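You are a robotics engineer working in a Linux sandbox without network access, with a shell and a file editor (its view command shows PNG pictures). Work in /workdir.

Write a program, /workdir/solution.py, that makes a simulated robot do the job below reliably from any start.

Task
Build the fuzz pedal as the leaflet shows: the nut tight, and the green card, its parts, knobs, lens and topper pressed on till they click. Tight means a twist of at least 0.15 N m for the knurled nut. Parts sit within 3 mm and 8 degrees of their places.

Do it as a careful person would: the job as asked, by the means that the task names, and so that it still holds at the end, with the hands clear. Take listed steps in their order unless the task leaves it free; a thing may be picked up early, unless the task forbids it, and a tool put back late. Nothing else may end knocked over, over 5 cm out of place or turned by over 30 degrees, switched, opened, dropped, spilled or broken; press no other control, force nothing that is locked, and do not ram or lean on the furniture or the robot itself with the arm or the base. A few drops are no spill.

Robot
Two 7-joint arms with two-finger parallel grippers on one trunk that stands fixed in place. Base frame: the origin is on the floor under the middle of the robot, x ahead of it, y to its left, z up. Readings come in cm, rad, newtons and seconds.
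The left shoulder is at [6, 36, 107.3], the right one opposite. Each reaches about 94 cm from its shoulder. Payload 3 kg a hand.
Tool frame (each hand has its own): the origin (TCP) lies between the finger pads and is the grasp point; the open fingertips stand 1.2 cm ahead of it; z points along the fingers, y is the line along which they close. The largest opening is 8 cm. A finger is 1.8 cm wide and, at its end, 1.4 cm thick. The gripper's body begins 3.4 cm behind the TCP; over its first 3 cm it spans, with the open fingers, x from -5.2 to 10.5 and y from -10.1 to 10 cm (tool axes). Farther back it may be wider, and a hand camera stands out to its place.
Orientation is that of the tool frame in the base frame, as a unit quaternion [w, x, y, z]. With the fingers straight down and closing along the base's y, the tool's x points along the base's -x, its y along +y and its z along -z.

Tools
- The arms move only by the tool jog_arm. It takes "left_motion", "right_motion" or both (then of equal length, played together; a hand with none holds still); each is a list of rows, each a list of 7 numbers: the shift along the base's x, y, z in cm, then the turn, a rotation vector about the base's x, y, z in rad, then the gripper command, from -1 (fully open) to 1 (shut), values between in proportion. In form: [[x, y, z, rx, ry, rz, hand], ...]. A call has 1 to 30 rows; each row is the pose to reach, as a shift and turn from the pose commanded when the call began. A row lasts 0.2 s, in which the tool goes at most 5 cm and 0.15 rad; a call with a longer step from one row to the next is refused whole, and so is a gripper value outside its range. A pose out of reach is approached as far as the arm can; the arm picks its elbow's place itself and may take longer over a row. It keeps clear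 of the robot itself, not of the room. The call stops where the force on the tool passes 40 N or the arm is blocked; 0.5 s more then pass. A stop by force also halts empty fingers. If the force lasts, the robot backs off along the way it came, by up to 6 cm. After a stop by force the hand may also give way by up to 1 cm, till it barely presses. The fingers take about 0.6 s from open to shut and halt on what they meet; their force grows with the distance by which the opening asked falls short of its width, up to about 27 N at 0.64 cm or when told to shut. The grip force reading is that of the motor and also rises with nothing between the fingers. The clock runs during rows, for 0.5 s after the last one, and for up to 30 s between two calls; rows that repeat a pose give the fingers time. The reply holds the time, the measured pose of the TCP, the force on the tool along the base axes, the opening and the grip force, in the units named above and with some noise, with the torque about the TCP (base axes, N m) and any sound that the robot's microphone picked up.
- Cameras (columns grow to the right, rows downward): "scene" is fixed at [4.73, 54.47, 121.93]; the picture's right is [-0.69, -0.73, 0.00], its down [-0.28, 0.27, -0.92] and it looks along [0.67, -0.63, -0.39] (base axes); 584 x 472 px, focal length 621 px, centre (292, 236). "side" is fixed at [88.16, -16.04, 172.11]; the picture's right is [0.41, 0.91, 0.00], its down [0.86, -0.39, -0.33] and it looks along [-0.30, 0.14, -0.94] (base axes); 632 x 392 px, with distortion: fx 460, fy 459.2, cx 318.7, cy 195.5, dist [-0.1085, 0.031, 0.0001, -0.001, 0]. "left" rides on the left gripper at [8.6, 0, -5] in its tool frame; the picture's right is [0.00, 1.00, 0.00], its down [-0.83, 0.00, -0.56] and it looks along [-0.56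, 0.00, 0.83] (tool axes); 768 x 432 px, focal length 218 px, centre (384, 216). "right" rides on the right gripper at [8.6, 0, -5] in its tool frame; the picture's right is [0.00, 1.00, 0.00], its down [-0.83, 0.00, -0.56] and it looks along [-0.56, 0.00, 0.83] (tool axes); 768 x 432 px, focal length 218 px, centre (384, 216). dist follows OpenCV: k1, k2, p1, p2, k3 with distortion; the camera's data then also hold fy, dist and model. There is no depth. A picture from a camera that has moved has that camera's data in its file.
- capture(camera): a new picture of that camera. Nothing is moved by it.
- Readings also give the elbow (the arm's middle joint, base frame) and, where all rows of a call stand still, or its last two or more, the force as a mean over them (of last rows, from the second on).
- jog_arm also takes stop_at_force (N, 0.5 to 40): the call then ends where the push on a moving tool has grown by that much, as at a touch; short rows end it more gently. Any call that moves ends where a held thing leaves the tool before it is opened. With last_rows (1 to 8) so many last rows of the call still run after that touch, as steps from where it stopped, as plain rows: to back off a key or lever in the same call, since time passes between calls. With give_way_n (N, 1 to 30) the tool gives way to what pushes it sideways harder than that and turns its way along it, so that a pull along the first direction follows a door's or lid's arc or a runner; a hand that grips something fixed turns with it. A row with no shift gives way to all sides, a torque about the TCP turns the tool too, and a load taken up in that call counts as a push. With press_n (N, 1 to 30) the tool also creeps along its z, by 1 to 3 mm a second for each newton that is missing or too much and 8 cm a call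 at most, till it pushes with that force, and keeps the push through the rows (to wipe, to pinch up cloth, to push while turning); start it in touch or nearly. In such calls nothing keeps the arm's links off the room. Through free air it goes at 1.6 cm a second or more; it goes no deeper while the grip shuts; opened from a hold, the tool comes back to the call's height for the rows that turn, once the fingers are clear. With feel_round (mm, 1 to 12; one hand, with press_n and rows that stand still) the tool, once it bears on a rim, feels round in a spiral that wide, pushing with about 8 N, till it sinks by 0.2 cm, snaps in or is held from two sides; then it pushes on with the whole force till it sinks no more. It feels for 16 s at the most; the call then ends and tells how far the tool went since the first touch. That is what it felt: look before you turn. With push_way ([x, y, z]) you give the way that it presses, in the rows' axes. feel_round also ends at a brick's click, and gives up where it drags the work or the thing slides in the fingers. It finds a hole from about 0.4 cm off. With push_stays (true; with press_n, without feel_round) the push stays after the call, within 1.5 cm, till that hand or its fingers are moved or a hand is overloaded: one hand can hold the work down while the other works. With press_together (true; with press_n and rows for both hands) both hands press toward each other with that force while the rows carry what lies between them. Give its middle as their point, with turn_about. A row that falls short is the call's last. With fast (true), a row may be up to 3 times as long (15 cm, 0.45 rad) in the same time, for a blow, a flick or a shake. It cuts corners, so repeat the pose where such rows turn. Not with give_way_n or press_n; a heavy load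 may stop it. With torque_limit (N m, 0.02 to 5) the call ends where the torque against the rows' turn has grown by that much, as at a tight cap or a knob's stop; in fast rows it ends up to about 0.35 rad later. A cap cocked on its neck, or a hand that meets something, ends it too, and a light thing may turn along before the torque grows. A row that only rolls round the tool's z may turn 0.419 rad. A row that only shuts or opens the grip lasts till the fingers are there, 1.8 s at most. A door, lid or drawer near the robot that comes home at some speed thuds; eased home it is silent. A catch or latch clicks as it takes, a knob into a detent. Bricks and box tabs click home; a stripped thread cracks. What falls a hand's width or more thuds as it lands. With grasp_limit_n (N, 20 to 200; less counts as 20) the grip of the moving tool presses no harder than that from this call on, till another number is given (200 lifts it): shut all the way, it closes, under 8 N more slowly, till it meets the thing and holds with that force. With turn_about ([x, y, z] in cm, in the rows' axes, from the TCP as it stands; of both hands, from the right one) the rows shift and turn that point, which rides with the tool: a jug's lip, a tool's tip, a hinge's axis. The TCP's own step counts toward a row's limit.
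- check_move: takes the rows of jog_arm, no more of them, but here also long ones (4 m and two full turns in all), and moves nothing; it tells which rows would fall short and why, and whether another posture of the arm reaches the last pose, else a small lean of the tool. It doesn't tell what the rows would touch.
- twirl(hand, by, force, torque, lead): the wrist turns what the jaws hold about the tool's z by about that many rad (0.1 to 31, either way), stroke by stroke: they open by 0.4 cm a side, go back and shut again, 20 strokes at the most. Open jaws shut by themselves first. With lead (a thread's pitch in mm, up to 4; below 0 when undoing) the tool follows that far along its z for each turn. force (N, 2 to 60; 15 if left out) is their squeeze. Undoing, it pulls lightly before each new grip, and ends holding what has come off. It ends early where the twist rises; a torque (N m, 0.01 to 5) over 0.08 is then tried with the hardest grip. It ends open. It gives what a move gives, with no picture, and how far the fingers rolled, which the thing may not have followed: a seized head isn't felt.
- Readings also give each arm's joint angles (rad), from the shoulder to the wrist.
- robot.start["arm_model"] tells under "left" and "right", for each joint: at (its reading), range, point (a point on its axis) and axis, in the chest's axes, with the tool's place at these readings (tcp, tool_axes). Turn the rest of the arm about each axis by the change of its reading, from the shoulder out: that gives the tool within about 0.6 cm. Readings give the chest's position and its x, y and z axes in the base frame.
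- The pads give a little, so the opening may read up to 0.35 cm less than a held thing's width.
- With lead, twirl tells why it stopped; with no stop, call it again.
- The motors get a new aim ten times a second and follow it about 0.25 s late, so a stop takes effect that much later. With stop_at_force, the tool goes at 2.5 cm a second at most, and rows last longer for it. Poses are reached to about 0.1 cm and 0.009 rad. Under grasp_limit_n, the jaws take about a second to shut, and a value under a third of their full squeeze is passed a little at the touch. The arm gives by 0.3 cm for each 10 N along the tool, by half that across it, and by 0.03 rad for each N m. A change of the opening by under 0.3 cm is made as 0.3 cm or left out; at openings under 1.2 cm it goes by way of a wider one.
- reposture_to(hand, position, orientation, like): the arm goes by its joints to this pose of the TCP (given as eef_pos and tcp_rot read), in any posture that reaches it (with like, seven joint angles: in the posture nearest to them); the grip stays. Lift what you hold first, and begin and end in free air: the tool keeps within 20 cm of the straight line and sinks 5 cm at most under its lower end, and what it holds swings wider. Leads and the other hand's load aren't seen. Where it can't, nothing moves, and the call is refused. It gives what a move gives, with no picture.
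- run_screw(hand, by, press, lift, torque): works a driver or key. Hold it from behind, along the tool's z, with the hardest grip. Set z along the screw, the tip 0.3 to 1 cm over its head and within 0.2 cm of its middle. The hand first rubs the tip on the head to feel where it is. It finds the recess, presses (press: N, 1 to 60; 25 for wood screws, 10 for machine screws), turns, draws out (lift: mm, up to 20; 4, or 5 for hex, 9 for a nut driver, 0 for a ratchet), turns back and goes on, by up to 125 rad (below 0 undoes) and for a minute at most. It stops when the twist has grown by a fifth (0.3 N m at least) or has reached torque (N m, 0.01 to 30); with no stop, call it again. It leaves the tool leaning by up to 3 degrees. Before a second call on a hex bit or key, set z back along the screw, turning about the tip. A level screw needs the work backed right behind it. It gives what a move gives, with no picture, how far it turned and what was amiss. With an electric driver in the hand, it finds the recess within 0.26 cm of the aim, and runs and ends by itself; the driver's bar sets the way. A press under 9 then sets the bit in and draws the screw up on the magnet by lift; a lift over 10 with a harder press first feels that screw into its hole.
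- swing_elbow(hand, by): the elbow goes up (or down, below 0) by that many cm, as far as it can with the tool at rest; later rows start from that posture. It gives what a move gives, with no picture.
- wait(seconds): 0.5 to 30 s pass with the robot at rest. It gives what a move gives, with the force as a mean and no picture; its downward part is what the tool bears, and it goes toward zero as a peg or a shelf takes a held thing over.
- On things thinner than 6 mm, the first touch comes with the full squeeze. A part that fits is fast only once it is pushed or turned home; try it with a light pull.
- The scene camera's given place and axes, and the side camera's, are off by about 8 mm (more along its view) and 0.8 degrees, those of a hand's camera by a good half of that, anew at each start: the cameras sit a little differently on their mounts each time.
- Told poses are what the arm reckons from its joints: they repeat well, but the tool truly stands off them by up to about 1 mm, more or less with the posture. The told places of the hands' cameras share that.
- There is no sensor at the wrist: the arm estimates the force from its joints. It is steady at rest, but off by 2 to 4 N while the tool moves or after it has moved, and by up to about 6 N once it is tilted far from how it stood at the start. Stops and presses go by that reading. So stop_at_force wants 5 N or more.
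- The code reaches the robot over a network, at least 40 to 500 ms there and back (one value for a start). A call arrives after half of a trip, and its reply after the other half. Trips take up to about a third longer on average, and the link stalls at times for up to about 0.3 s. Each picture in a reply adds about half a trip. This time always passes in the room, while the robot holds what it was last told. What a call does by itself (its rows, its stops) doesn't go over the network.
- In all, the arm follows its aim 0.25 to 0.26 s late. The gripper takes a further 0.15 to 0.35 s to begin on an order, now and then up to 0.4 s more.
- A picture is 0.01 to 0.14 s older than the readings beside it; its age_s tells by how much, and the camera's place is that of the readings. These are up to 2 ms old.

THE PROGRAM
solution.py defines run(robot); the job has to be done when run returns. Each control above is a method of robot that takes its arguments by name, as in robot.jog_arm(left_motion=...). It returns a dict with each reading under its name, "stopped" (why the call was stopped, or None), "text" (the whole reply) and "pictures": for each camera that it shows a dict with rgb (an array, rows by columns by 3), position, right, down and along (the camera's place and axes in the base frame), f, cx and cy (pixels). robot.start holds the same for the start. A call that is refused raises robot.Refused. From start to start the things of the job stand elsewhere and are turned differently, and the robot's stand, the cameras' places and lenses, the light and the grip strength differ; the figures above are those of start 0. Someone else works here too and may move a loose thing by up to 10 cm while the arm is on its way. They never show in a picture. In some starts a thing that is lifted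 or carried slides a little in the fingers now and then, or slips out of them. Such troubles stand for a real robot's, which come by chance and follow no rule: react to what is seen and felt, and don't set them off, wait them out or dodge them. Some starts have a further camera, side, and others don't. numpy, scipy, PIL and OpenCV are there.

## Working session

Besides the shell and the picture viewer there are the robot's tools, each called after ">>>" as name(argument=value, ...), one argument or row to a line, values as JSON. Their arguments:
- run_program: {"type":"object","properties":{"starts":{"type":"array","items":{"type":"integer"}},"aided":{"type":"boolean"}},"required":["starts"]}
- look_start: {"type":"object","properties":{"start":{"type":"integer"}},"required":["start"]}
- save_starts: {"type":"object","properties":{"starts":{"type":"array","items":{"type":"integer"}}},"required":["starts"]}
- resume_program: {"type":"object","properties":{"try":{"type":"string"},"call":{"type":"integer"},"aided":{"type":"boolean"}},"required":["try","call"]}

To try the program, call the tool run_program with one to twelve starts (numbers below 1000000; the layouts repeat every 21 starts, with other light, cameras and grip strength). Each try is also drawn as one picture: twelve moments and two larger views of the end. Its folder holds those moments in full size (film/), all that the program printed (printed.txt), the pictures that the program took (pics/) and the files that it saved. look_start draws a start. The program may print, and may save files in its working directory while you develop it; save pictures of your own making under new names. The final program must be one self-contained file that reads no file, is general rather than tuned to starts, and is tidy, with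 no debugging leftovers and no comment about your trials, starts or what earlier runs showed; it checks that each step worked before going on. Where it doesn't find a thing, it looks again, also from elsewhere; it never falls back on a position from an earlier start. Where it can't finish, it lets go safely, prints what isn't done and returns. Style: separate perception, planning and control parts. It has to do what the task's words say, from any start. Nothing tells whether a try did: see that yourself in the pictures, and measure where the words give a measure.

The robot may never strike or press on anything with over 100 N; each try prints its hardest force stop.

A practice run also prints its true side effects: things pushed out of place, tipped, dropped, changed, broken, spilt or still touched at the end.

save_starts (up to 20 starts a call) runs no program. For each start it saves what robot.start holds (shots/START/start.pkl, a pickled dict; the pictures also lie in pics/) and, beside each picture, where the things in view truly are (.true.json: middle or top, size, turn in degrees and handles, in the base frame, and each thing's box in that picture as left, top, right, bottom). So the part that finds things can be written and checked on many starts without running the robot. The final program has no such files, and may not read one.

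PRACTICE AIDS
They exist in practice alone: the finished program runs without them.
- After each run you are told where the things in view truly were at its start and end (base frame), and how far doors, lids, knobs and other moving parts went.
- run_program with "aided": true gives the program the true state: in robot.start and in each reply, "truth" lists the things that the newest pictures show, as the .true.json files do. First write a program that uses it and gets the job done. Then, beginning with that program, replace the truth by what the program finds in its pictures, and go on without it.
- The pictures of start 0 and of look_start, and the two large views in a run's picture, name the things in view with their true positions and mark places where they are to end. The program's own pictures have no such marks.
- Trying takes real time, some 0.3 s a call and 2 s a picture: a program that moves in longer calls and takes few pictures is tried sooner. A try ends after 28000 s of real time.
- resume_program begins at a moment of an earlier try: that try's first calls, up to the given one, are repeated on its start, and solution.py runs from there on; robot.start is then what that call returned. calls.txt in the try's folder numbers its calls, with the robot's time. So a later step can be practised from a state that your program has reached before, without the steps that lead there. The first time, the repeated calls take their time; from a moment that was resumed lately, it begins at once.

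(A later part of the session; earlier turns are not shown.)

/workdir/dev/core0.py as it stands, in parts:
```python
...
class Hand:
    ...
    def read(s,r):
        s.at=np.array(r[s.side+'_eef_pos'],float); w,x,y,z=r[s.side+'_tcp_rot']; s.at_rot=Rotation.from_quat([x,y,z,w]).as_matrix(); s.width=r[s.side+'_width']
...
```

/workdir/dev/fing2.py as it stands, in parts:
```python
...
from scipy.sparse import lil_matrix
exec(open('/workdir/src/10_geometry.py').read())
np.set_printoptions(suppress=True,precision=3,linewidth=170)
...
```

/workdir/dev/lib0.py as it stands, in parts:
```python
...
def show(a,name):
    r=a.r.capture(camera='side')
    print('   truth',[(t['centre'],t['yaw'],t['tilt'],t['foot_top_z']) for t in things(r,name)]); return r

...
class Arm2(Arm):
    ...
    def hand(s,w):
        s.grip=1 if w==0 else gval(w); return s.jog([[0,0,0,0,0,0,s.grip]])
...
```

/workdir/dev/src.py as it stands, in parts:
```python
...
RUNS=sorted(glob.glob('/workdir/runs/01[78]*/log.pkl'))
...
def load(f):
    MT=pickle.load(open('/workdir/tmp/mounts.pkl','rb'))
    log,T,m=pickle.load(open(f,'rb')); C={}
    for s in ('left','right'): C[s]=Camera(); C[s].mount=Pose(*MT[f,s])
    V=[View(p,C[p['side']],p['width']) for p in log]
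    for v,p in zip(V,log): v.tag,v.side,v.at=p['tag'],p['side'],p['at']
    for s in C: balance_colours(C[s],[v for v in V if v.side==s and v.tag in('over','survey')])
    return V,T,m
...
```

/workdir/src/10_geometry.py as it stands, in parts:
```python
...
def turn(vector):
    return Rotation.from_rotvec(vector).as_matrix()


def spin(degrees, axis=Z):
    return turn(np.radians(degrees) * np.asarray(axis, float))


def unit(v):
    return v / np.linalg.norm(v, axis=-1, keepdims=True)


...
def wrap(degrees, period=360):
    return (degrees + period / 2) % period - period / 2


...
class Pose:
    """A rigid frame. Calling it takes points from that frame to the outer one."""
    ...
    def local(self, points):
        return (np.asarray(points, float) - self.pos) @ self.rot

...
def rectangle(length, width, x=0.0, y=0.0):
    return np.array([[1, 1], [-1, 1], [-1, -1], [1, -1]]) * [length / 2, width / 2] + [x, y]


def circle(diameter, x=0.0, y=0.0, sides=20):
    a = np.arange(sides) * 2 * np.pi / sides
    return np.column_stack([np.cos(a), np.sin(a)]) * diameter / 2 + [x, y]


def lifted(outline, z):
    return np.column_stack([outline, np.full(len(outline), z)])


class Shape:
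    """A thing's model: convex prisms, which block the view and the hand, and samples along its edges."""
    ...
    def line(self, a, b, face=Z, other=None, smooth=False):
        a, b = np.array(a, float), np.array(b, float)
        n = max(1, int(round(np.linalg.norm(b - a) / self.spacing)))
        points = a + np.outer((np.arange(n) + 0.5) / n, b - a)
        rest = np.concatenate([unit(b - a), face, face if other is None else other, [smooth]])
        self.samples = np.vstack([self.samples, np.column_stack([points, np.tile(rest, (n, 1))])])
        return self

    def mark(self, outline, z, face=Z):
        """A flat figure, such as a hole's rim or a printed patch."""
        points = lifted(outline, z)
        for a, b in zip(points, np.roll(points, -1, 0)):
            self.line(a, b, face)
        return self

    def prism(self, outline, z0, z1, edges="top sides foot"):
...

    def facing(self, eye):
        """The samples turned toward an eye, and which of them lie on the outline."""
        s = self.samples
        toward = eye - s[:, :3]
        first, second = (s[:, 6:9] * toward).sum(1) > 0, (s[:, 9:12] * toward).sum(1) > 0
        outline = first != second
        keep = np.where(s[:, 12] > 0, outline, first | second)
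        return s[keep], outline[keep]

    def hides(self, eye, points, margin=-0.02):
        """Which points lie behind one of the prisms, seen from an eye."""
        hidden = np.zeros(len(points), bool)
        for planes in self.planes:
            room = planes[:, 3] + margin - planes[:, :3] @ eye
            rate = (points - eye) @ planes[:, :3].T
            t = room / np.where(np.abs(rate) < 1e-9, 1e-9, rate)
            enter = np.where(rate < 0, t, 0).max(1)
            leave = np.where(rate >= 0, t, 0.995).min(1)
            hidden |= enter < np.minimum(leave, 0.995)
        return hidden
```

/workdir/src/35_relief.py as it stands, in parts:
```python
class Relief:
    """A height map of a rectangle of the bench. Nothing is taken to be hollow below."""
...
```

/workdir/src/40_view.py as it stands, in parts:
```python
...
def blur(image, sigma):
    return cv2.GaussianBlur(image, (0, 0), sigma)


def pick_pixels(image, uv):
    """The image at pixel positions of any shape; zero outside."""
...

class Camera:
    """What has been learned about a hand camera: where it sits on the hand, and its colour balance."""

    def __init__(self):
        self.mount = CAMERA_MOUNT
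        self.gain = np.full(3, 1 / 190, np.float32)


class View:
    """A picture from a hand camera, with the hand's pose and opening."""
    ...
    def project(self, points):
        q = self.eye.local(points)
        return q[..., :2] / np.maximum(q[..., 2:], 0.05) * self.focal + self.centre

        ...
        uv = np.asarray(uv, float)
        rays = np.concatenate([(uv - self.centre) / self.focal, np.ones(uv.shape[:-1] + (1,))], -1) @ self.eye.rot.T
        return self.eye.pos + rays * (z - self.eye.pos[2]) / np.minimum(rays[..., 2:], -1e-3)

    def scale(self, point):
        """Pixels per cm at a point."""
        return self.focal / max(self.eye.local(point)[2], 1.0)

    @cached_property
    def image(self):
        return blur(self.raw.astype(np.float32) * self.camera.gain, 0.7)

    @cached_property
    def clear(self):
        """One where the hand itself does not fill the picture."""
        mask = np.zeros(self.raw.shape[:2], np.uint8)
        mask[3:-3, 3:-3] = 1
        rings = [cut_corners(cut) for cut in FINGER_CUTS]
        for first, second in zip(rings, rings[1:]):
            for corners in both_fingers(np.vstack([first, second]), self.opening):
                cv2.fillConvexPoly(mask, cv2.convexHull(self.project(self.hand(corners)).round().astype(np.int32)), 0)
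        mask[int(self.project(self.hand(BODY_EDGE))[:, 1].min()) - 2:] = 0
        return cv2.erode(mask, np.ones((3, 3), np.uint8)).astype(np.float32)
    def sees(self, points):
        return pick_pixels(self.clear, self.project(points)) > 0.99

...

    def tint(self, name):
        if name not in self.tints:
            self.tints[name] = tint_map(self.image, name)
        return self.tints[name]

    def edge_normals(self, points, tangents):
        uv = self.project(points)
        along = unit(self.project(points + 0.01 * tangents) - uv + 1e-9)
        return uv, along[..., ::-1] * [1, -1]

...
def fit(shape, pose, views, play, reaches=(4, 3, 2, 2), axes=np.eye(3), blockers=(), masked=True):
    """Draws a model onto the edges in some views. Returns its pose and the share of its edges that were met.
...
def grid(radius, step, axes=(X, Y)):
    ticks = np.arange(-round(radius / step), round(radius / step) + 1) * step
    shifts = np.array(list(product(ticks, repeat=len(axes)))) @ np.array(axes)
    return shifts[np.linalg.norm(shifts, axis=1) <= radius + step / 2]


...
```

View /workdir/tmp/a.png

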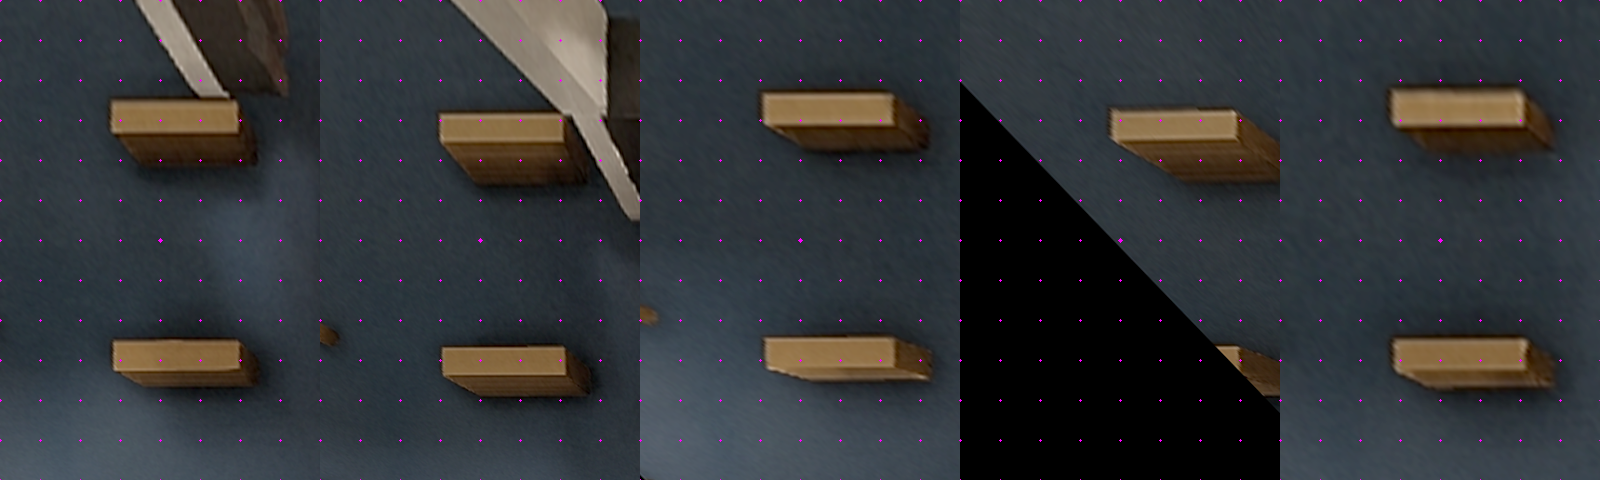

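```bash
cd /workdir && cat > src/30_kit.py <<'E'
# ---------------------------------------------------------------------------
# Models of the kit. The pedal's x runs from the switch to the pots; its heights count from the mat.
# ---------------------------------------------------------------------------

TABLE_Z, MAT_Z = 75.0, 76.0
MAT_SIZE = np.array([21.0, 66.0])
POSTS = [(5.6, -2.0), (5.6, 2.0), (-5.6, -2.0), (-5.6, 2.0)]
POTS = [(4.6, -1.4), (4.6, 1.4), (2.0, 0.0)]
LAMP, SWITCH = (-1.0, 0.0), (-4.2, 0.0)
SOCKETS = {"yellow capacitor": (-2.09, -1.73), "red capacitor": (0.32, -1.73), "chip": (-1.0, 1.54)}
PLATE_Z, CARD_Z, COVER_Z = 0.3, 2.2, 4.0


def rim_points(outline, spacing):
    """Points along an outline, and the outward normal at each."""
    points, normals = [], []
    for a, b in zip(outline, np.roll(outline, -1, 0)):
        row = np.linspace(a, b, 2 + int(np.linalg.norm(b - a) / spacing))[:-1]
        points.append(row)
        normals.append(np.tile(unit((b - a)[::-1] * [1, -1]), (len(row), 1)))
    return np.vstack(points), np.vstack(normals)


class Kind:
    """A sort of part. Its frame lies in its middle; x is its length or pointer, z is up once it is fitted.

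    A keyed part has a front; a blank one has a top that does not show.
    """

    def __init__(self, name, size, tint, count=1, round_=False, keyed=False, either_way_up=False, blank=False):
        self.name, self.size, self.tint, self.count = name, np.array(size, float), tint, count
        self.round, self.keyed, self.either_way_up, self.blank = round_, keyed, either_way_up, blank
        self.half = self.size[2] / 2
        self.radius = np.linalg.norm(self.size[1:] if round_ else self.size) / 2
        self.outline = circle(size[0], sides=16) if round_ else rectangle(*size[:2])
        self.handles = [(np.zeros(3), self.size)]
        self.probes = {}
        spacing = 0.15 * max(self.size) ** 0.5
        self.shape = Shape(spacing)
        rim = rim_points(self.outline, spacing)[0]
        self.skin = np.vstack([lifted(rim, z) for z in np.linspace(-self.half, self.half, 2 + int(size[2] / spacing))]
                              + [lifted(rim[::2] * share, z) for share in (0.25, 0.5, 0.75) for z in (-self.half, self.half)])

    def solid(self, edges="top sides foot"):
        self.shape.prism(self.outline, -self.half, self.half, edges)
        return self

    def bored(self, diameter, ends=(-1, 1)):
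        for end in ends:
            self.shape.mark(circle(diameter, sides=12), end * self.half, end * Z)
        return self

    def paint(self, tint, points, normals):
        """Spots whose colour is known."""
        rows = np.column_stack([points, np.broadcast_to(normals, np.shape(points))])
        self.probes[tint] = np.vstack([self.probes.get(tint, rows[:0]), rows])
        return self

    def paint_ends(self, outline, tint=None):
        for end in (-1, 1):
            self.paint(tint or self.tint, lifted(outline, end * self.half), end * Z)
        return self

    def painted(self, share=0.5):
        """Gives the part its colour all round: on the walls, and on a ring on each end."""
        following = np.roll(self.outline, -1, 0)
        for a, b in list(zip(self.outline, following))[::2 if self.round else 1]:
            spots = np.linspace(a, b, 3 if self.round else 4)[1:-1]
            self.paint(self.tint, np.vstack([lifted(spots, z * self.half) for z in (-0.4, 0.4)]),
                       unit(np.append((b - a)[::-1] * [1, -1], 0)))
        return self.paint_ends(share * (self.outline[1::2] if self.round else rim_points(self.outline, self.size[1])[0]))


def make_knob():
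    kind = Kind("knob", (1.86, 1.86, 1.47), "black", 3, round_=True, keyed=True).solid().painted(0.72)
    kind.shape.mark(rectangle(0.7, 0.2, 0.5), kind.half)
    return kind.paint("light", [[x, 0, kind.half] for x in (0.35, 0.5, 0.65)], Z)


def make_chip():
    kind = Kind("chip", (1.98, 0.8, 0.8), "black", keyed=True).solid(edges="")
    kind.shape.samples = Shape(0.2).prism(rectangle(1.98, 0.66), 0.06, 0.4).mark(circle(0.34, 0.7, sides=8), 0.4).samples
    for side in (-1, 1):
        for x in np.linspace(-0.77, 0.77, 7):
            kind.shape.line([x, 0.39 * side, -0.35], [x, 0.39 * side, -0.05], side * Y)
        kind.paint("black", [[x, 0.33 * side, 0.28] for x in (-0.6, 0, 0.6)], side * Y)
    kind.paint("black", [[x, 0, 0.4] for x in (-0.7, -0.4, -0.1, 0.2)], Z)
    kind.paint("black", [[x, 0, 0.06] for x in (-0.6, 0, 0.6)], -Z)
    return kind.paint("light", [[0.7, 0, 0.4]], Z)


def make_battery():
    kind = Kind("battery", (4.62, 2.58, 1.7), "blue", keyed=True, either_way_up=True).solid()
    seam = Shape(0.3).prism(rectangle(2, 2.58, 0.08), -kind.half, kind.half).samples
    kind.shape.samples = np.vstack([kind.shape.samples, seam[seam[:, 0] > 1.07]])
    kind.paint_ends(rectangle(1.6, 1.9, -0.2)).paint_ends(rectangle(0.4, 1.6, 1.7), "light")
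    for side in (-1, 1):
        kind.paint("blue", [[x, 1.29 * side, 0] for x in (-1.6, -0.6, 0.4)], side * Y)
        kind.paint("light", [[1.7, 1.29 * side, 0]], side * Y)
    return kind


def make_card():
    kind = Kind("card", (12.2, 5.0, 0.16), "green", keyed=True).solid("top")
    shape, face = kind.shape, kind.half
    shape.spacing = 0.2
    for post in POSTS:
        shape.mark(circle(0.59, *post, 10), face)
    for pot in POTS:
        shape.prism(circle(1.63, *pot), face, 1.52, "top").prism(circle(0.59, *pot, 12), 1.52, 2.82, "sides")
    for name, socket in SOCKETS.items():
        shape.prism(rectangle(2.3 if name == "chip" else 2.05, 1.09, *socket), face, 0.42, "top")
    shape.prism(circle(0.51, *LAMP, 12), face, 2.62, "sides").prism(rectangle(1.78, 1.78, *SWITCH), face, 1.51, "top")
    shape.prism(circle(1.21, *SWITCH), 1.51, 2.92, "sides").prism(circle(0.87, *SWITCH), 2.92, 3.7, "top")
    kind.handles.append((np.array([*SWITCH, 0.95]), np.array([1.78, 1.78, 1.1])))
    kind.paint("green", lifted([(x, 2.2) for x in (-4, -2.8, 1, 2.5)] + [(0.3, -0.5), (-2.3, 0), (3.2, -2.2)], face), Z)
    return kind.paint("light", lifted(np.array(POTS) + [0, 0.55], 1.52), Z)


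def make_cover():
    kind = Kind("cover", (13.0, 5.8, 3.7), "orange", keyed=True).solid().painted(0.85)
    kind.shape.spacing = 0.2
    holes = [(pot, 0.78) for pot in POTS] + [(LAMP, 0.66), (SWITCH, 1.35)]
    for place, diameter in holes:
        kind.shape.mark(circle(diameter, *place, 12), kind.half)
    return kind.paint("black", lifted([place for place, _ in holes], kind.half), Z)


KINDS = {kind.name: kind for kind in [
    Kind("spacer", (1.0, 1.0, 1.9), "light", 4, round_=True, either_way_up=True).solid().bored(0.56).painted(0.78),
    make_battery(),
    make_card(),
    Kind("yellow capacitor", (1.78, 0.78, 1.19), "yellow", blank=True).solid().painted(),
    Kind("red capacitor", (1.78, 0.78, 1.19), "red", blank=True).solid().painted(),
    make_chip(),
    make_cover(),
    Kind("washer", (2.44, 2.44, 0.29), "light", round_=True, either_way_up=True).solid().bored(1.3)
    .paint_ends(circle(1.9, sides=8)),
    Kind("nut", (2.6, 2.6, 0.78), "light", round_=True, either_way_up=True).solid().bored(1.25)
    .paint_ends(circle(1.9, sides=8)),
    make_knob(),
    Kind("topper", (2.22, 2.22, 1.02), "green", round_=True).solid().bored(0.95, [-1]).painted(0.7),
    Kind("lens", (1.3, 1.3, 1.04), "red", round_=True).solid().bored(0.55, [-1]).painted(0.7)]}


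def make_mat():
    """The mat with the rests that are fixed on it."""
    shape = Shape(1.0).prism(rectangle(*MAT_SIZE), TABLE_Z - MAT_Z, 0, "top")
    shape.prism(rectangle(3.0, 1.8, 6.2, -8.5), 0, 0.6, "").prism(circle(1.8, 5.8, -21.5), 0, 0.9, "")
    for x in (-3.0, 3.0):
        shape.prism(rectangle(0.8, 3.2, x, 19.2), 0, 0.9, "")
    for x, y in product((-1.8, -6.6), (25.5, 30.1)):
        shape.prism(circle(0.4, x, y, 8), 0, 0.75, "")
    return shape


def make_nest():
    """The wooden frame with the pedal's base in it."""
    shape = Shape().prism(rectangle(14.7, 7.5), 0, PLATE_Z, "top").mark(rectangle(13.06, 5.86), PLATE_Z)
    for post in POSTS:
        shape.prism(circle(0.47, *post, 12), PLATE_Z, 2.7, "sides")
    for end, side in product((-1, 1), repeat=2):
        shape.prism(rectangle(1.55, 0.2, 2.0 * end, 1.5 * side), PLATE_Z, 0.9, "")
        shape.prism(rectangle(1.8, 0.2, 3.7 * end, 2.6 * side), PLATE_Z, 0.75, "")
        shape.prism(rectangle(0.2, 1.6, 2.68 * end, 0.8 * side), PLATE_Z, 0.9, "")
    return shape


MAT, NEST = make_mat(), make_nest()
E
cat > src/45_match.py <<'E'
class Thing:
    """A part as it was last seen."""

    def __init__(self, kind, pose, score=0.0):
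        self.kind, self.pose, self.score = kind, pose, score


def resting_turns(kind):
    """The ways a small part may lie on a level top."""
    def around(rot, span):
        return [spin(yaw) @ rot for yaw in range(0, span, 15)]

    if not kind.round:
        rolls = (0, 90) if kind.blank or kind.either_way_up else (0, 90, 180, 270)
        turns = [rot for roll in rolls for rot in around(spin(roll, X), 360 if kind.keyed else 180)]
        return turns + (around(spin(90, Y), 180) if kind.blank else [])
    turns = around(np.eye(3), 360) if kind.keyed else [np.eye(3)]
    if not kind.either_way_up:
        turns.append(spin(180, X))
    if kind.size[2] > 0.4 * kind.size[0]:
        turns += [rot for roll in ((0, 90, 180, 270) if kind.keyed else (0,))
                  for rot in around(spin(90, Y) @ spin(roll), 180 if kind.either_way_up else 360)]
    return turns


def settle(kind, rot, places, ground):
    """The height of a turned part's middle at each place, and whether a step would prop it up there."""
    skin = kind.skin @ rot.T
    skin = skin[skin[:, 2] < skin[:, 2].min() + 1.3]
    skin = skin[np.argsort(skin[:, 2])][::1 + len(skin) // 150]
    inset = skin[:, :2] * (1 - 0.17 / np.maximum(np.linalg.norm(skin[:, :2], axis=1, keepdims=True), 0.17))
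    under = ground.at(places[:, None, :2] + inset)
    heights = (under - skin[:, 2]).max(1)
    above = heights[:, None] + skin[:, 2]
    touching = above - under < 0.25
    step = np.where(touching, under, 0).max(1) - np.where(touching, under, np.inf).min(1)
    beside = (ground.at(places[:, None, :2] + 1.15 * skin[:, :2]) > above).any(1)
    return heights, (step > 0.25) | (beside & (above[:, 0] - under[:, 0] < 0.1))


def likeness(kind, turns, middles, views, blockers=(), soft=False):
    """Scores poses of a part by the edges and colours in some views; middles holds a row of positions for each turn."""
    turns = np.array(turns)
    anchors = middles[:, middles.shape[1] // 2][:, None]
    sums = {}

    def turned(vectors):
        return vectors @ turns.transpose(0, 2, 1)

    def in_sight(view, points):
        flat = points.reshape(-1, 3)
        hidden = ~view.sees(flat)
        for shape, pose in blockers:
            hidden |= shape.hides(pose.local(view.eye.pos), pose.local(flat), -0.12)
        return ~hidden.reshape(points.shape[:2])

    def gather(name, image, uv, weights, moves, direction=None):
        used = np.arange(len(turns))[:, None], np.argsort(-weights, axis=1)[:, :max(1, (weights > 0).sum(1).max())]
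        values = pick_pixels(image, uv[used].astype(np.float32)[:, None] + moves[:, :, None])
        factors = weights[used] if direction is None else direction[used] * weights[used][..., None]
        total = values.reshape(*moves.shape[:2], -1) @ factors.reshape(len(turns), -1, 1).astype(np.float32)
        old = sums.get(name, (0, 0))
        sums[name] = old[0] + total[..., 0], old[1] + weights.sum(1, keepdims=True)

    def mean(name, prior, doubt):
        total, weight = sums.get(name, (0, 0))
        return (total + prior * doubt) / (weight + doubt)

    samples = kind.shape.samples
    points, tangents, first, second = (turned(samples[:, i:i + 3]) for i in (0, 3, 6, 9))
    points = points + anchors
    painted_on = (samples[:, 6:9] == samples[:, 9:12]).all(1)
    for view in views:
        scale = view.scale(anchors[0, 0])
        trust = min(scale, 20) / 20
        moves = (view.project(middles) - view.project(anchors)).astype(np.float32)
        toward = unit(view.eye.pos - points)
        a, b = (first * toward).sum(2), (second * toward).sum(2)
        outline = (a > 0) != (b > 0)
        inner = ramp(np.minimum(a, b), 0.1, 0.4) * np.where(painted_on, 1, 0.5) * (samples[:, 12] == 0)
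        uv, n = view.edge_normals(points, tangents)
        length = np.linalg.norm(view.project(points + 0.01 * tangents) - uv, axis=2) / (0.01 * scale)
        weights = trust * in_sight(view, points) * np.minimum(length, 1)
        gather("edges", view.soft_edges if soft else view.edges, uv, weights * np.where(outline, 1, inner), moves,
               np.stack([n[..., 0] ** 2 - n[..., 1] ** 2, 2 * n[..., 0] * n[..., 1]], 2))
        if kind.tint not in ("light", "blue") and len(kind.shape.planes) == 1:
            outward = n * np.sign(((uv - view.project(anchors)) * n).sum(2, keepdims=True))
            gather("beyond", view.tint(kind.tint), uv + 2.5 * outward, weights * outline, moves)
        for tint, probes in kind.probes.items():
            spots = turned(probes[:, :3]) + anchors
            facing = ramp((turned(probes[:, 3:]) * unit(view.eye.pos - spots)).sum(2), 0.15, 0.5)
            gather(tint, view.tint(tint), view.project(spots), trust * facing * in_sight(view, spots), moves)
    marks = sum(0.25 * (mean(tint, 0.4, 0.5) - 0.4) for tint in kind.probes if tint != kind.tint)
    colour = mean(kind.tint, 0.0, 0.5)
    return mean("edges", 0.0, 6.0) * (0.4 + 0.6 * colour) + 0.4 * (colour - 1) - 0.4 * mean("beyond", 0.0, 1.0) + marks


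def score_pose(kind, pose, views, blockers=()):
    return float(likeness(kind, [pose.rot], pose.pos[None, None], views, blockers)[0, 0])


def match_part(kind, flat, leans, near, radius, views, ground, blockers):
    """The pose near a point in which a part best explains the views: in one of the flat turns, or leaning."""
    turns = flat + [lean @ rot for lean in leans for rot in flat[::1 + len(flat) // 60]]
    places = np.asarray(near) * [1, 1, 0] + grid(radius, max(0.14, radius / 7))
    heights, propped = map(np.array, zip(*(settle(kind, rot, places, ground) for rot in turns)))
    middles = places + heights[..., None] * Z
    scores = likeness(kind, turns, middles, views, blockers, soft=True)
    scores[len(flat):] -= ~propped[len(flat):]
    order = [i for i in np.argsort(-scores.max(1)) if scores[i].max() > scores.max() - 0.25]
    found = []
    for i in [i for i in order if i < len(flat)][:5] + [i for i in order if i >= len(flat)][:4]:
        leaning = i >= len(flat)
        play = (0.2, 0.2, 0.15, 10, 10, 10) if leaning else (0.2, 0.2, 0.04, 0, 0, 10)
        pose, _ = fit(kind.shape, Pose(middles[i, scores[i].argmax()], turns[i]), views, play,
                      (3, 2, 2) if kind.radius < 2 else (5, 4, 3, 2, 2), blockers=blockers)
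        found.append(Thing(kind, pose, score_pose(kind, pose, views, blockers) - 0.03 * leaning))
    return max(found, key=lambda thing: thing.score)
E
python - <<'E'
s=open('src/40_view.py').read()
s=s.replace('''class Camera:''','''def ramp(x, low, high):
    return np.clip((x - low) / (high - low), 0, 1)


def tint_map(image, name):
    """How much each pixel of a colour-balanced image looks like a named colour, in light or in shade."""
    r, g, b = cv2.split(image)
    top = np.maximum(np.maximum(r, g), b)
    scale = top + 0.06
    return {"red": lambda: ramp((r - g - 1.2 * np.abs(g - b)) / scale, 0.2, 0.4),
            "orange": lambda: ramp(np.minimum(r - g, 1.8 * (g - b)) / scale, 0.2, 0.3),
            "yellow": lambda: ramp((g - b - 0.8 * np.abs(r - g)) / scale, 0.14, 0.28),
            "green": lambda: ramp((g - np.maximum(r, b)) / scale, 0.08, 0.22),
            "blue": lambda: ramp(np.minimum(b - g, 1.5 * (g - r)) / scale, 0.05, 0.14),
            "black": lambda: ramp(top, 0.5, 0.36) * ramp(np.abs(b - r) / scale, 0.32, 0.2),
            "light": lambda: ramp(top, 0.22, 0.42) * ramp(np.ptp(image, axis=2) / scale, 0.36, 0.2)}[name]()


class Camera:''')
s=s.replace('''    def tint(self, name):''','''    @cached_property
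    def speckle(self):
        """High where edges of several directions lie close together, as round a small thing; zero along a line."""
        edges = self.edges * self.clear[..., None]
        return blur(np.linalg.norm(edges, axis=2), 5.0) - np.linalg.norm(blur(edges, 5.0), axis=2)

    def tint(self, name):''')
s+='''

def balance_colours(camera, views):
    """Scales the camera's colours so that the well-lit grey bench reads one in each of them."""
    pixels = np.vstack([view.raw[view.clear > 0][::23] for view in views]).astype(np.float32)
    pixels = pixels[(np.ptp(pixels, axis=1) < 0.25 * pixels.max(1)) & (pixels.max(1) < 252)]
    camera.gain = 1 / np.median(pixels[pixels.sum(1) > np.percentile(pixels.sum(1), 45)], axis=0)
'''
open('src/40_view.py','w').write(s)
s=open('src/10_geometry.py').read()
s=s.replace('''        hidden = np.zeros(len(points), bool)
        for planes in self.planes:
''','''        hidden = np.zeros(len(points), bool)
        if len(points) == 0:
            return hidden
        low, high = np.minimum(points.min(0), eye), np.maximum(points.max(0), eye)
        for planes, corners in zip(self.planes, self.corners):
            if (corners.min(0) > high).any() or (corners.max(0) + margin < low).any():
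                continue
''')
open('src/10_geometry.py','w').write(s)
E
cat > src/50_bench.py <<'E'
def top_view(views, image_of, points):
    """The weighted mean, over the views that see them, of some picture's values at points; and the weight."""
    total, weight = np.zeros((2, *points.shape[:-1]), np.float32)
    for view in views:
        uv = view.project(points)
        trust = pick_pixels(view.clear, uv) * (15 / np.linalg.norm(points - view.eye.pos, axis=-1)) ** 3
        total += trust * pick_pixels(image_of(view), uv)
        weight += trust
    return total / (weight + 1e-3), weight


def peaks(values, floor, apart):
    """Rows and columns of the local maxima above a floor, the highest first."""
    size = 2 * apart + 1
    found = np.argwhere((values >= cv2.dilate(values, np.ones((size, size), np.uint8))) & (values > floor))
    kept = []
    for cell in found[np.argsort(-values[tuple(found.T)])]:
        if all(np.abs(cell - other).max() > apart for other in kept):
            kept.append(cell)
    return kept


def find_mat(views):
    """The blue mat's pose and how well it matched, from views taken high above the bench."""
    step, best = 0.5, (-np.inf, None)
    ticks = np.arange(-60, 60, step)
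    plane = np.stack(np.broadcast_arrays(ticks[:, None], ticks[None, :], 0.0), -1)
    for yaw in range(-20, 21, 4):
        points = Pose([60, 0, MAT_Z], spin(yaw))(plane)
        blue, weight = top_view(views, lambda view: view.tint("blue"), points)
        votes = (blue - 0.35) * (weight > 0.005)
        inner, outer = (cv2.boxFilter(votes, -1, tuple(int(n) | 1 for n in size[::-1] / step), normalize=False,
                                      borderType=cv2.BORDER_CONSTANT) for size in (MAT_SIZE, MAT_SIZE + 4))
        score = (inner - 2 * (outer - inner)) * step ** 2 / MAT_SIZE.prod()
        if score.max() > best[0]:
            best = score.max(), Pose(points[np.unravel_index(score.argmax(), score.shape)], spin(yaw))
    return fit(MAT, best[1], views, (1, 1, 0, 0, 0, 3), (8, 6, 4, 3))[0], best[0]


class Bench:
    """What is known to stand where."""

    SURE = 0.3

    def __init__(self, mat):
        self.mat = self.pedal = mat
        self.loose, self.fitted = [], []

    def solids(self, but=None):
        """Shape and pose of everything known."""
        return ([(MAT, self.mat), (NEST, self.pedal)] + [(t.kind.shape, self.pedal @ t.pose) for t in self.fitted]
                + [(t.kind.shape, t.pose) for t in self.loose if t is not but])

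    def large_solids(self, kind):
        """What a part of this kind may stand on or hide behind."""
        return ([(MAT, self.mat), (NEST, self.pedal)] + [(t.kind.shape, self.pedal @ t.pose) for t in self.fitted]
                + [(t.kind.shape, t.pose) for t in self.loose if t.kind.radius > 5 and t.kind is not kind])

    def relief(self, solids, centre, reach, cell=0.05):
        relief = Relief(centre, reach, cell)
        for shape, pose in solids:
            relief.add(shape, pose)
        return relief

    def missing(self, kind):
        return kind.count - sum(thing.kind is kind for thing in self.loose + self.fitted)

    def locate_pedal(self, views, play=0.3):
        """Measures the pedal anew by whatever of it is built; returns the share of its edges that were met."""
        shape = Shape().joined(NEST, Pose())
        for thing in self.fitted:
            shape.joined(thing.kind.shape, thing.pose, edges=thing.kind.radius > 5)
        blockers = [(t.kind.shape, t.pose) for t in self.loose if t.kind.radius > 2]
        pose, met = fit(shape, self.pedal, views, (play, play, 0.03, 0.1, 0.1, 5 * play), (5, 4, 3, 2, 2), blockers=blockers)
        if met > 0.3:
            self.pedal = Pose([*pose.pos[:2], MAT_Z], spin(pose.yaw))
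        return met

    def match(self, kind, near, views, radius=0.7, turns=None):
        """Looks for a part round a point."""
        views = [view for view in views if view.sees(np.array([[*near[:2], MAT_Z + 0.5]]))[0]]
        views = sorted(views, key=lambda view: np.linalg.norm(view.eye.pos - near))[:4]
        if not views:
            return Thing(kind, Pose(near), -1.0)
        solids = self.large_solids(kind)
        offset, leans = self.mat.local(near)[:2], []
        if turns is None and np.all(np.abs(offset) < MAT_SIZE / 2 + kind.radius + radius / 2):
            for axis in np.flatnonzero(np.abs(offset) > MAT_SIZE / 2 - 0.3 - radius):
                hinge = np.cross(Z, self.mat.rot[:, axis] * np.sign(offset[axis]))
                leans += [spin(degrees, hinge) for degrees in (20, 38)]
        return match_part(kind, turns or resting_turns(kind), leans, near, radius, views,
                          self.relief(solids, near, kind.radius + radius + 1), solids)

    def search_area(self):
        """Points over the part of the bench where the kit may lie, each a little above what it would lie on."""
        step = 0.2
        plane = self.mat(np.stack(np.broadcast_arrays(np.arange(-13.6, 15.1, step)[:, None],
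                                                      np.arange(-44, 48, step)[None, :], 0.0), -1))
        plane[..., 2] = self.relief(self.large_solids(None), self.mat.pos, np.array([30, 55]), step).at(plane)
        return plane

    def find_large(self, kind, views):
        """The card or the cover, found as the largest patch of its colour."""
        points = self.search_area()
        points[..., 2] = MAT_Z + max(1.0, kind.size[2])
        patch = top_view(views, lambda view: view.tint(kind.tint), points)[0] > 0.6
        patch = cv2.morphologyEx(patch.astype(np.uint8), cv2.MORPH_CLOSE, np.ones((5, 5), np.uint8))
        count, labels, stats, _ = cv2.connectedComponentsWithStats(patch)
        found = [Thing(kind, self.mat, -1.0)]
        for index in np.argsort(-stats[1:, cv2.CC_STAT_AREA])[:2] + 1:
            if stats[index, cv2.CC_STAT_AREA] > 300:
                middle, sides, angle = cv2.minAreaRect(points[labels == index][:, :2].astype(np.float32))
                yaw = angle + 90 * (sides[1] > sides[0])
                turns = [spin(yaw + half + more) for half in (0, 180) for more in range(-6, 7, 3)]
                found.append(self.match(kind, np.array([*middle, MAT_Z]), views, 1.4, turns))
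        return max(found, key=lambda thing: thing.score)

    def sightings(self, kinds, views):
        """Every likely part of these kinds in the views, the likeliest first."""
        points = self.search_area() + 0.7 * Z
        speckle, weight = top_view(views, lambda view: view.speckle, points)
        speckle = blur(speckle, 1.5) * (weight > 0.15)
        tints = {tint: blur(top_view(views, lambda view: view.tint(tint), points)[0], 1.5)
                 for tint in {kind.tint for kind in kinds} | {"light"}}
        found = []
        for kind in kinds:
            if kind.tint == "blue":
                cue = blur(speckle * (tints["blue"] > 0.3), 5.0) * cv2.dilate(tints["light"], np.ones((17, 17), np.uint8))
            else:
                cue = speckle * ramp(tints[kind.tint], 0.1, 0.5)
                cue = blur(cue, 1.0 + 2.5 * max(kind.size[0] - 1.3, 0))
            for thing in self.loose:
                cue[np.abs(thing.pose.local(points)[..., :2] / (thing.kind.size[:2] / 2 + 0.2)).max(-1) < 1] = 0
            for cell in peaks(cue, 0.025, 5)[:2 * kind.count + 6]:
                found.append(self.match(kind, points[tuple(cell)], views, 0.7 if kind.radius < 2 else 1.4))
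        return sorted(found, key=lambda thing: -thing.score)

    def take_stock(self, views, kinds):
        """Adds the parts of these kinds that the views show and that are not yet accounted for."""
        kinds = [kind for kind in kinds if self.missing(kind) > 0]
        for kind in kinds:
            if kind.radius > 5:
                thing = self.find_large(kind, views)
                if thing.score > 0.15:
                    self.loose.append(thing)
        for thing in self.sightings([kind for kind in kinds if kind.radius < 5], views):
            taken = [t.pose.pos for t in self.loose] + [self.pedal(t.pose.pos) for t in self.fitted]
            if thing.score > 0.15 and self.missing(thing.kind) > 0 and all(
                    np.linalg.norm(thing.pose.pos - other) > 0.85 for other in taken):
                self.loose.append(thing)
E
python - <<'E'
s=open('/workdir/src/10_geometry.py').read()
s=s.replace('''    def facing(self, eye):''','''    def joined(self, other, pose, edges=True):
        """Takes in another shape, which stands at a pose in this one's frame."""
        for corners, planes in zip(other.corners, other.planes):
            normals = planes[:, :3] @ pose.rot.T
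            self.corners.append(pose(corners))
            self.planes.append(np.column_stack([normals, planes[:, 3] + normals @ pose.pos]))
        if edges:
            s = other.samples
            turned = [s[:, i:i + 3] @ pose.rot.T for i in (3, 6, 9)]
            self.samples = np.vstack([self.samples, np.column_stack([pose(s[:, :3]), *turned, s[:, 12]])])
        return self

    def facing(self, eye):''')
open('/workdir/src/10_geometry.py','w').write(s)
E
cat > dev/t_stock.py <<'E'
exec(open('/workdir/dev/src.py').read())
for f in [f for f in RUNS if len(sys.argv)<2 or any(f[-10:-8].endswith(a) for a in sys.argv[1:])]:
    V,T,m=load(f); t0=time.time()
    ov=[v for v in V if v.tag=='over']
    mat,sc=find_mat([View(dict(rgb=v.raw,f=v.focal,cx=384,cy=216,position=(v.hand@CAMERA_MOUNT).pos,right=(v.hand@CAMERA_MOUNT).rot[:,0],down=(v.hand@CAMERA_MOUNT).rot[:,1],along=(v.hand@CAMERA_MOUNT).rot[:,2]),Camera(),8) for v in ov])
    s=f'{f[-10:-8]} mat0 {(mat.pos-m)[:2].round(1)} {mat.yaw:.1f} {sc:.2f}'
    S=[v for v in V if v.tag=='survey']
    mat,met=fit(MAT,mat,S,(1,1,0,0,0,2),(12,8,5,3,2)); B=Bench(mat); mp=B.locate_pedal(S)
    s+=f' mat {(mat.pos-m)[:2].round(2)} {met:.2f} ped {(B.pedal.pos-m)[:2].round(2)} {mp:.2f}'
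    B.take_stock(S,KINDS.values()); s+=f' {time.time()-t0:.0f}s'
    used=set(); sc=[]
    for th in B.loose:
        d=[np.linalg.norm((np.array(t['centre'])-th.pose.pos)[:2 if th.kind.name in('card','topper') else 3])+(9 if th.kind.name.split()[-1] not in t['name'] else 0) for t in T]; i=int(np.argmin(d)); used.add(i)
        yawbad=th.kind.keyed and th.pose.tilt<10 and abs(wrap(th.pose.yaw-T[i]['yaw']-90))>10
        if d[i]>(.35 if th.kind.name!='topper' else 1.3) or yawbad: s+=f'\n    BAD {th.kind.name} {(th.pose.pos-m).round(1)} s{th.score:.2f} d{d[i]:.2f} tilt {th.pose.tilt:.0f}/{T[i]["tilt"]} yaw {wrap(th.pose.yaw-T[i]["yaw"]-90):.0f}'
        sc.append((round(th.score,2),th.kind.name))
    s+=f'\n    low {sorted(sc)[:3]} missing {[k.name for k in KINDS.values() if B.missing(k)]}'
    for i,t in enumerate(T):
        if i not in used: s+=f'\n    MISS {t["name"]} {(np.array(t["centre"])-m).round(1)} t{t["tilt"]}'
    print(s,flush=True)
E
python dev/t_stock.py
```

```text
10 mat0 [-0.8 -0.2] -0.1 0.46 mat [0.05 0.06] 0.67 ped [-0.01 -0.  ] 0.74 15s
    BAD spacer [  5.5 -21.5   1.4] s0.21 d9.51 tilt 90/0 yaw 20
    BAD chip [-11.7 -26.3  -0.6] s0.19 d10.35 tilt 90/87 yaw 15
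    BAD topper [ 10.1 -26.7   0.5] s0.18 d13.26 tilt 0/0 yaw -66
    low [(np.float64(0.18), 'topper'), (np.float64(0.19), 'chip'), (np.float64(0.21), 'spacer')] missing ['washer', 'knob']
    MISS board spacer [10.4 24.2  0.9] t0
    MISS chip [ 10.4 -17.    0.4] t0
t8 mat0 [ 0.  -0.7] -0.1 0.48 mat [-0.   -0.03] 0.54 ped [-0.03 -0.11] 0.72 15s
    BAD topper [  6.  -27.7   0.5] s0.78 d14.12 tilt 0/0 yaw -17
    BAD battery [-9.1  8.6  1.3] s0.32 d18.32 tilt 90/0 yaw -179
    low [(np.float64(0.32), 'battery'), (np.float64(0.38), 'red capacitor'), (np.float64(0.45), 'yellow capacitor')] missing ['chip', 'washer']
    MISS pedal battery [11.4 14.4  0.6] t18
    MISS switch washer [  5.8 -21.5   1. ] t0
    MISS chip [ -5.1 -28.8   0.4] t0
    MISS pedal knob [ -6.6 -10.9   0.8] t1
    MISS pedal knob [ -6.6 -10.9   0.7] t0
42 mat0 [-0.2 -0.9] 0.1 0.45 mat [0.03 0.23] 0.42 ped [0.08 0.01] 0.52 16s
    BAD chip [-11.  -24.3  -0.6] s0.16 d10.02 tilt 180/90 yaw -88
    low [(np.float64(0.16), 'chip'), (np.float64(0.32), 'spacer'), (np.float64(0.43), 'spacer')] missing ['washer', 'nut']
    MISS switch washer [  5.8 -21.5   1. ] t0
    MISS chip [  7.8 -24.8   0.4] t0
    MISS knurled nut [ -7.9 -31.2   0.4] t0
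43 mat0 [ 0.1 -1.1] -0.3 0.48 mat [ 0.11 -0.09] 0.55 ped [ 0.09 -0.02] 0.66 16s
    low [(np.float64(0.51), 'knob'), (np.float64(0.52), 'yellow capacitor'), (np.float64(0.53), 'knob')] missing ['chip', 'washer']
    MISS switch washer [  5.8 -21.5   1. ] t0
    MISS chip [-10.4 -18.    0.4] t0
    MISS pedal knob [ -6.6 -24.5   0.7] t0
44 mat0 [ 0.3 -0.5] 0.1 0.50 mat [0.1  0.07] 0.57 ped [0.02 0.02] 0.66 16s
    low [(np.float64(0.27), 'knob'), (np.float64(0.27), 'spacer'), (np.float64(0.4), 'chip')] missing ['washer', 'nut']
    MISS switch washer [  5.8 -21.5   1. ] t0
    MISS knurled nut [ -2.  -26.4   0.4] t0
47 mat0 [ 0.1 -0.3] -0.5 0.43 mat [-0.08  0.1 ] 0.43 ped [ 0.05 -0.03] 0.59 16s
    BAD spacer [-10.5  36.4  -0.1] s0.27 d0.81 tilt 0/0 yaw -97
    BAD washer [-11.9 -24.5  -0.9] s0.24 d9.97 tilt 0/27 yaw -26
    low [(np.float64(0.24), 'washer'), (np.float64(0.27), 'spacer'), (np.float64(0.44), 'spacer')] missing ['chip']
    MISS switch washer [  5.8 -21.5   1. ] t0
    MISS chip [ 6.2 -8.5  1. ] t0
48 mat0 [-0.2  0.3] 0.0 0.53 mat [0.04 0.05] 0.56 ped [-0.02 -0.02] 0.71 17s
    low [(np.float64(0.37), 'chip'), (np.float64(0.4), 'spacer'), (np.float64(0.42), 'knob')] missing []
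51 mat0 [-0.4  0.2] -0.1 0.47 mat [-0.02 -0.01] 0.54 ped [-0.   -0.07] 0.70 17s
    BAD battery [10.6 25.3  0.9] s0.47 d0.38 tilt 23/23 yaw 4
    BAD spacer [-12.5   4.   -0.5] s0.28 d13.80 tilt 90/0 yaw -15
    low [(np.float64(0.28), 'spacer'), (np.float64(0.47), 'battery'), (np.float64(0.47), 'topper')] missing ['chip', 'nut']
    MISS board spacer [11.1 20.4 -0.1] t0
    MISS knurled nut [  2.6 -27.6   0.4] t0
54 mat0 [-0.3 -0.8] 0.1 0.45 mat [ 0.07 -0.03] 0.61 ped [ 0.04 -0.08] 0.73 18s
    low [(np.float64(0.15), 'red capacitor'), (np.float64(0.33), 'chip'), (np.float64(0.37), 'spacer')] missing []
55 mat0 [-0.2  0.5] 0.4 0.45 mat [0.09 0.1 ] 0.67 ped [ 0.05 -0.01] 0.78 17s
    BAD knob [-11.2 -24.6  -0.2] s0.33 d0.21 tilt 0/90 yaw -160
    BAD washer [ 2.6 34.8 -0.8] s0.21 d10.42 tilt 0/0 yaw 23
    low [(np.float64(0.21), 'washer'), (np.float64(0.25), 'spacer'), (np.float64(0.33), 'knob')] missing ['chip']
    MISS switch washer [  5.8 -21.5   1. ] t0
    MISS chip [ -2.8 -25.3   0.4] t0
    MISS pedal knob [ -8.  -30.6   0.9] t8
    MISS pedal knob [ -8.  -30.6   0.7] t0
56 mat0 [0.2 0.2] -0.3 0.50 mat [ 0.08 -0.03] 0.48 ped [-0.07 -0.13] 0.64 16s
    BAD spacer [-11.1 -27.1  -0.5] s0.26 d10.41 tilt 90/90 yaw 166
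    low [(np.float64(0.24), 'spacer'), (np.float64(0.26), 'spacer'), (np.float64(0.29), 'yellow capacitor')] missing ['washer', 'nut']
    MISS board spacer [13.8 25.  -0.1] t0
    MISS switch washer [  5.8 -21.5   1. ] t0
    MISS knurled nut [  0.  -30.4   0.4] t0
57 mat0 [-0.1  0.3] -0.2 0.53 mat [0.05 0.07] 0.58 ped [0.01 0.  ] 0.77 16s
    low [(np.float64(0.26), 'yellow capacitor'), (np.float64(0.54), 'spacer'), (np.float64(0.58), 'knob')] missing ['chip', 'washer']
    MISS switch washer [  5.8 -21.5   1. ] t0
    MISS chip [ 13.3 -17.   -0.6] t90
58 mat0 [-0.2 -0.2] 0.2 0.53 mat [0.05 0.12] 0.35 ped [ 0.06 -0.01] 0.47 17s
    BAD spacer [12.4 31.3 -0.5] s0.32 d0.43 tilt 90/90 yaw 179
    BAD washer [ 1.7 34.8 -0.8] s0.18 d11.29 tilt 0/0 yaw 97
    low [(np.float64(0.18), 'washer'), (np.float64(0.23), 'yellow capacitor'), (np.float64(0.32), 'spacer')] missing ['chip', 'nut', 'knob']
    MISS switch washer [  5.8 -21.5   1. ] t0
    MISS chip [9.6 0.6 0.4] t0
    MISS knurled nut [  3.4 -26.1   0.4] t0
    MISS pedal knob [-12.7 -18.2  -0.1] t90
59 mat0 [-0.1  0.5] -0.2 0.30 mat [0.09 0.06] 0.54 ped [0.04 0.01] 0.66 17s
    low [(np.float64(0.17), 'knob'), (np.float64(0.33), 'spacer'), (np.float64(0.37), 'knob')] missing ['chip']
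    MISS chip [ 12.5 -13.9  -0.6] t90
```

```bash
cd /workdir && python - <<'E'
s=open('src/50_bench.py').read()
a=s.index('    def sightings'); b=s.index('    def take_stock')
s=s[:a]+'''    def sightings(self, kinds, views):
        """Every likely part of these kinds in the views, the likeliest first."""
        points = self.search_area() + 0.7 * Z
        speckle, weight = top_view(views, lambda view: view.speckle, points)
        free = weight > 0.1
        for pose, size in [(t.pose, t.kind.size) for t in self.loose]:
            free &= (np.abs(pose.local(points)) > size / 2 + 0.2)[..., :2 if pose.tilt < 45 else 3].any(-1)
        found = []
        for kind in kinds:
            tint = top_view(views, lambda view: view.tint("light" if kind.tint == "blue" else kind.tint), points)[0]
            spread = 1.5 * min(kind.size[:2].prod() ** 0.5, 2.6)
            cues = [0.3 * (blur(tint, spread) - blur(tint, 2.2 * spread)), blur(speckle * ramp(tint, 0.1, 0.5), spread)]
            if kind.round and kind.either_way_up:
                cues.append(0.3 * ring_cue(views, points + (kind.size[2] - 0.7) * Z, kind))
            places = []
            for cue in cues:
                for cell in peaks(cue * free, 0.02, 4)[:2 * kind.count + 6]:
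                    if all(np.linalg.norm(points[tuple(cell)] - other) > 0.45 for other in places):
                        places.append(points[tuple(cell)])
            found += [self.match(kind, place, views, 0.8 if kind.radius < 2 else 2.2) for place in places]
        return sorted(found, key=lambda thing: -thing.score)

'''+s[b:]
s=s.replace('''def peaks(''','''def ring_cue(views, points, kind):
    """How well the edges at each point, at the height of a standing tube's top, form that top's rings."""
    samples = kind.shape.samples
    samples = samples[(samples[:, 2] > kind.half - 0.01) & (samples[:, 12] == 0)][::2]
    total, weight = np.zeros((2, *points.shape[:-1]), np.float32)
    for view in views:
        trust = view.sees(points) * (15 / np.linalg.norm(points - view.eye.pos, axis=-1)) ** 3
        near = trust > 0.2
        for sample in samples:
            uv, n = view.edge_normals(points[near] + sample[:3] * [1, 1, 0], sample[3:6])
            edges = pick_pixels(view.soft_edges, uv)
            total[near] += trust[near] * (edges[:, 0] * (n[:, 0] ** 2 - n[:, 1] ** 2) + edges[:, 1] * 2 * n[:, 0] * n[:, 1])
        weight += trust * near * len(samples)
    return total / (weight + 0.1)


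def peaks(''')
open('src/50_bench.py','w').write(s)
s=open('src/45_match.py').read()
s=s.replace("pose.pos[None, None], views, blockers)[0, 0])","pose.pos[None, None], views, blockers)[0, 0])").replace("- 0.03 * leaning","- (0.03 if leaning else 0)")
open('src/45_match.py','w').write(s)
s=open('dev/t_stock.py').read()
s=s.replace("s=f'{f[-10:-8]} mat0 {(mat.pos-m)[:2].round(1)} {mat.yaw:.1f} {sc:.2f}'","s=f[-10:-8]").replace("s+=f' mat {(mat.pos-m)[:2].round(2)} {met:.2f} ped {(B.pedal.pos-m)[:2].round(2)} {mp:.2f}'","pass").replace("s+=f'\\n    low","s+=f'  low").replace("if i not in used: s+=","if i not in used and not any(np.linalg.norm(np.array(t['centre'])-u['centre'])>0 and u['name']==t['name'] and sum(w['name']==t['name'] for w in T)>dict(knob=3,spacer=4,capacitor=2).get(t['name'].split()[-1],1) for u in T): s+=")
s=s.replace("t{t[\"tilt\"]}'","t{t[\"tilt\"]}'+str([(k.name,round(B.match(k,np.array(t['centre']),S).score,2)) for k in KINDS.values() if k.name.split()[-1] in t['name']])")
open('dev/t_stock.py','w').write(s)
E
(python dev/t_stock.py 10 t8 42 43 44 47 48 > tmp/o1.txt 2>&1 & python dev/t_stock.py 51 54 55 56 57 58 59 > tmp/o2.txt 2>&1; wait); cat tmp/o1.txt tmp/o2.txt
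```

```text
10 48s
    BAD topper [  9.9 -26.5   0.5] s0.64 d13.44 tilt 0/0 yaw -64
    BAD battery [ -9.1 -29.9   0.9] s0.27 d13.35 tilt 0/87 yaw -165
    BAD chip [-3.2 39.9 -0.6] s0.23 d11.15 tilt 180/0 yaw -5  low [(0.23, 'chip'), (0.27, 'battery'), (0.38, 'knob')] missing []
    MISS chip [ 10.4 -17.    0.4] t0[('chip', 0.24)]
t8 38s
    BAD topper [  6.  -27.7   0.5] s0.78 d14.12 tilt 0/0 yaw -17  low [(0.38, 'red capacitor'), (0.44, 'yellow capacitor'), (0.48, 'spacer')] missing []
42 36s
    BAD spacer [-12.6 -22.5  -0.5] s0.34 d11.37 tilt 90/90 yaw 111  low [(0.34, 'spacer'), (0.42, 'spacer'), (0.54, 'knob')] missing []
    MISS board spacer [11.1 20.  -0.1] t0[('spacer', 0.31)]
43 34s
    BAD battery [ -9.1 -30.    0.9] s0.38 d12.92 tilt 0/0 yaw 77  low [(0.38, 'battery'), (0.39, 'chip'), (0.51, 'knob')] missing []
    MISS pedal battery [ 6.9 30.6  0.9] t0[('battery', 0.8)]
44 39s
    BAD spacer [-11.  -15.4  -0.5] s0.30 d11.02 tilt 90/0 yaw 104  low [(0.27, 'knob'), (0.3, 'spacer'), (0.41, 'chip')] missing []
    MISS board spacer [11.2 17.4 -0.1] t0[('spacer', 0.37)]
47 38s
    BAD knob [  7.2 -32.1   0.7] s0.64 d0.05 tilt 0/0 yaw 13
    BAD spacer [10.7 21.   0.2] s0.31 d4.07 tilt 90/0 yaw -122  low [(0.26, 'chip'), (0.31, 'spacer'), (0.44, 'spacer')] missing []
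    MISS board spacer [-10.   35.7  -0.1] t0[('spacer', 0.22)]
48 35s  low [(0.37, 'chip'), (0.4, 'spacer'), (0.42, 'knob')] missing []
51 39s
    BAD spacer [-12.5   3.6  -0.5] s0.27 d13.49 tilt 90/0 yaw -148  low [(0.27, 'spacer'), (0.31, 'chip'), (0.47, 'topper')] missing []
    MISS board spacer [11.1 20.4 -0.1] t0[('spacer', 0.24)]
54 43s
    BAD battery [ 0.9 23.8  1.3] s0.19 d11.01 tilt 90/0 yaw 100  low [(0.15, 'red capacitor'), (0.19, 'battery'), (0.34, 'chip')] missing []
    MISS pedal battery [-9.3 36.7 -0.1] t0[('battery', 0.59)]
55 35s
    BAD battery [ -9.  -27.    0.8] s0.21 d12.39 tilt 0/90 yaw -178  low [(0.21, 'battery'), (0.43, 'chip'), (0.55, 'spacer')] missing []
    MISS pedal battery [-3.6 34.8  0.3] t28[('battery', 0.64)]
56 34s
    BAD spacer [-12.6 -26.   -0.5] s0.31 d10.87 tilt 90/90 yaw -74  low [(0.29, 'yellow capacitor'), (0.31, 'spacer'), (0.4, 'spacer')] missing []
    MISS board spacer [ 9.1 14.8  0.9] t0[('spacer', 0.24)]
57 34s  low [(0.26, 'yellow capacitor'), (0.52, 'chip'), (0.54, 'spacer')] missing []
58 37s
    BAD spacer [12.4 31.3 -0.5] s0.34 d0.37 tilt 90/90 yaw 173  low [(0.23, 'yellow capacitor'), (0.34, 'spacer'), (0.35, 'spacer')] missing ['chip', 'knob']
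    MISS chip [9.6 0.6 0.4] t0[('chip', 0.08)]
    MISS pedal knob [-12.7 -18.2  -0.1] t90[('knob', 0.03)]
59 35s  low [(0.17, 'knob'), (0.19, 'chip'), (0.33, 'spacer')] missing []
```

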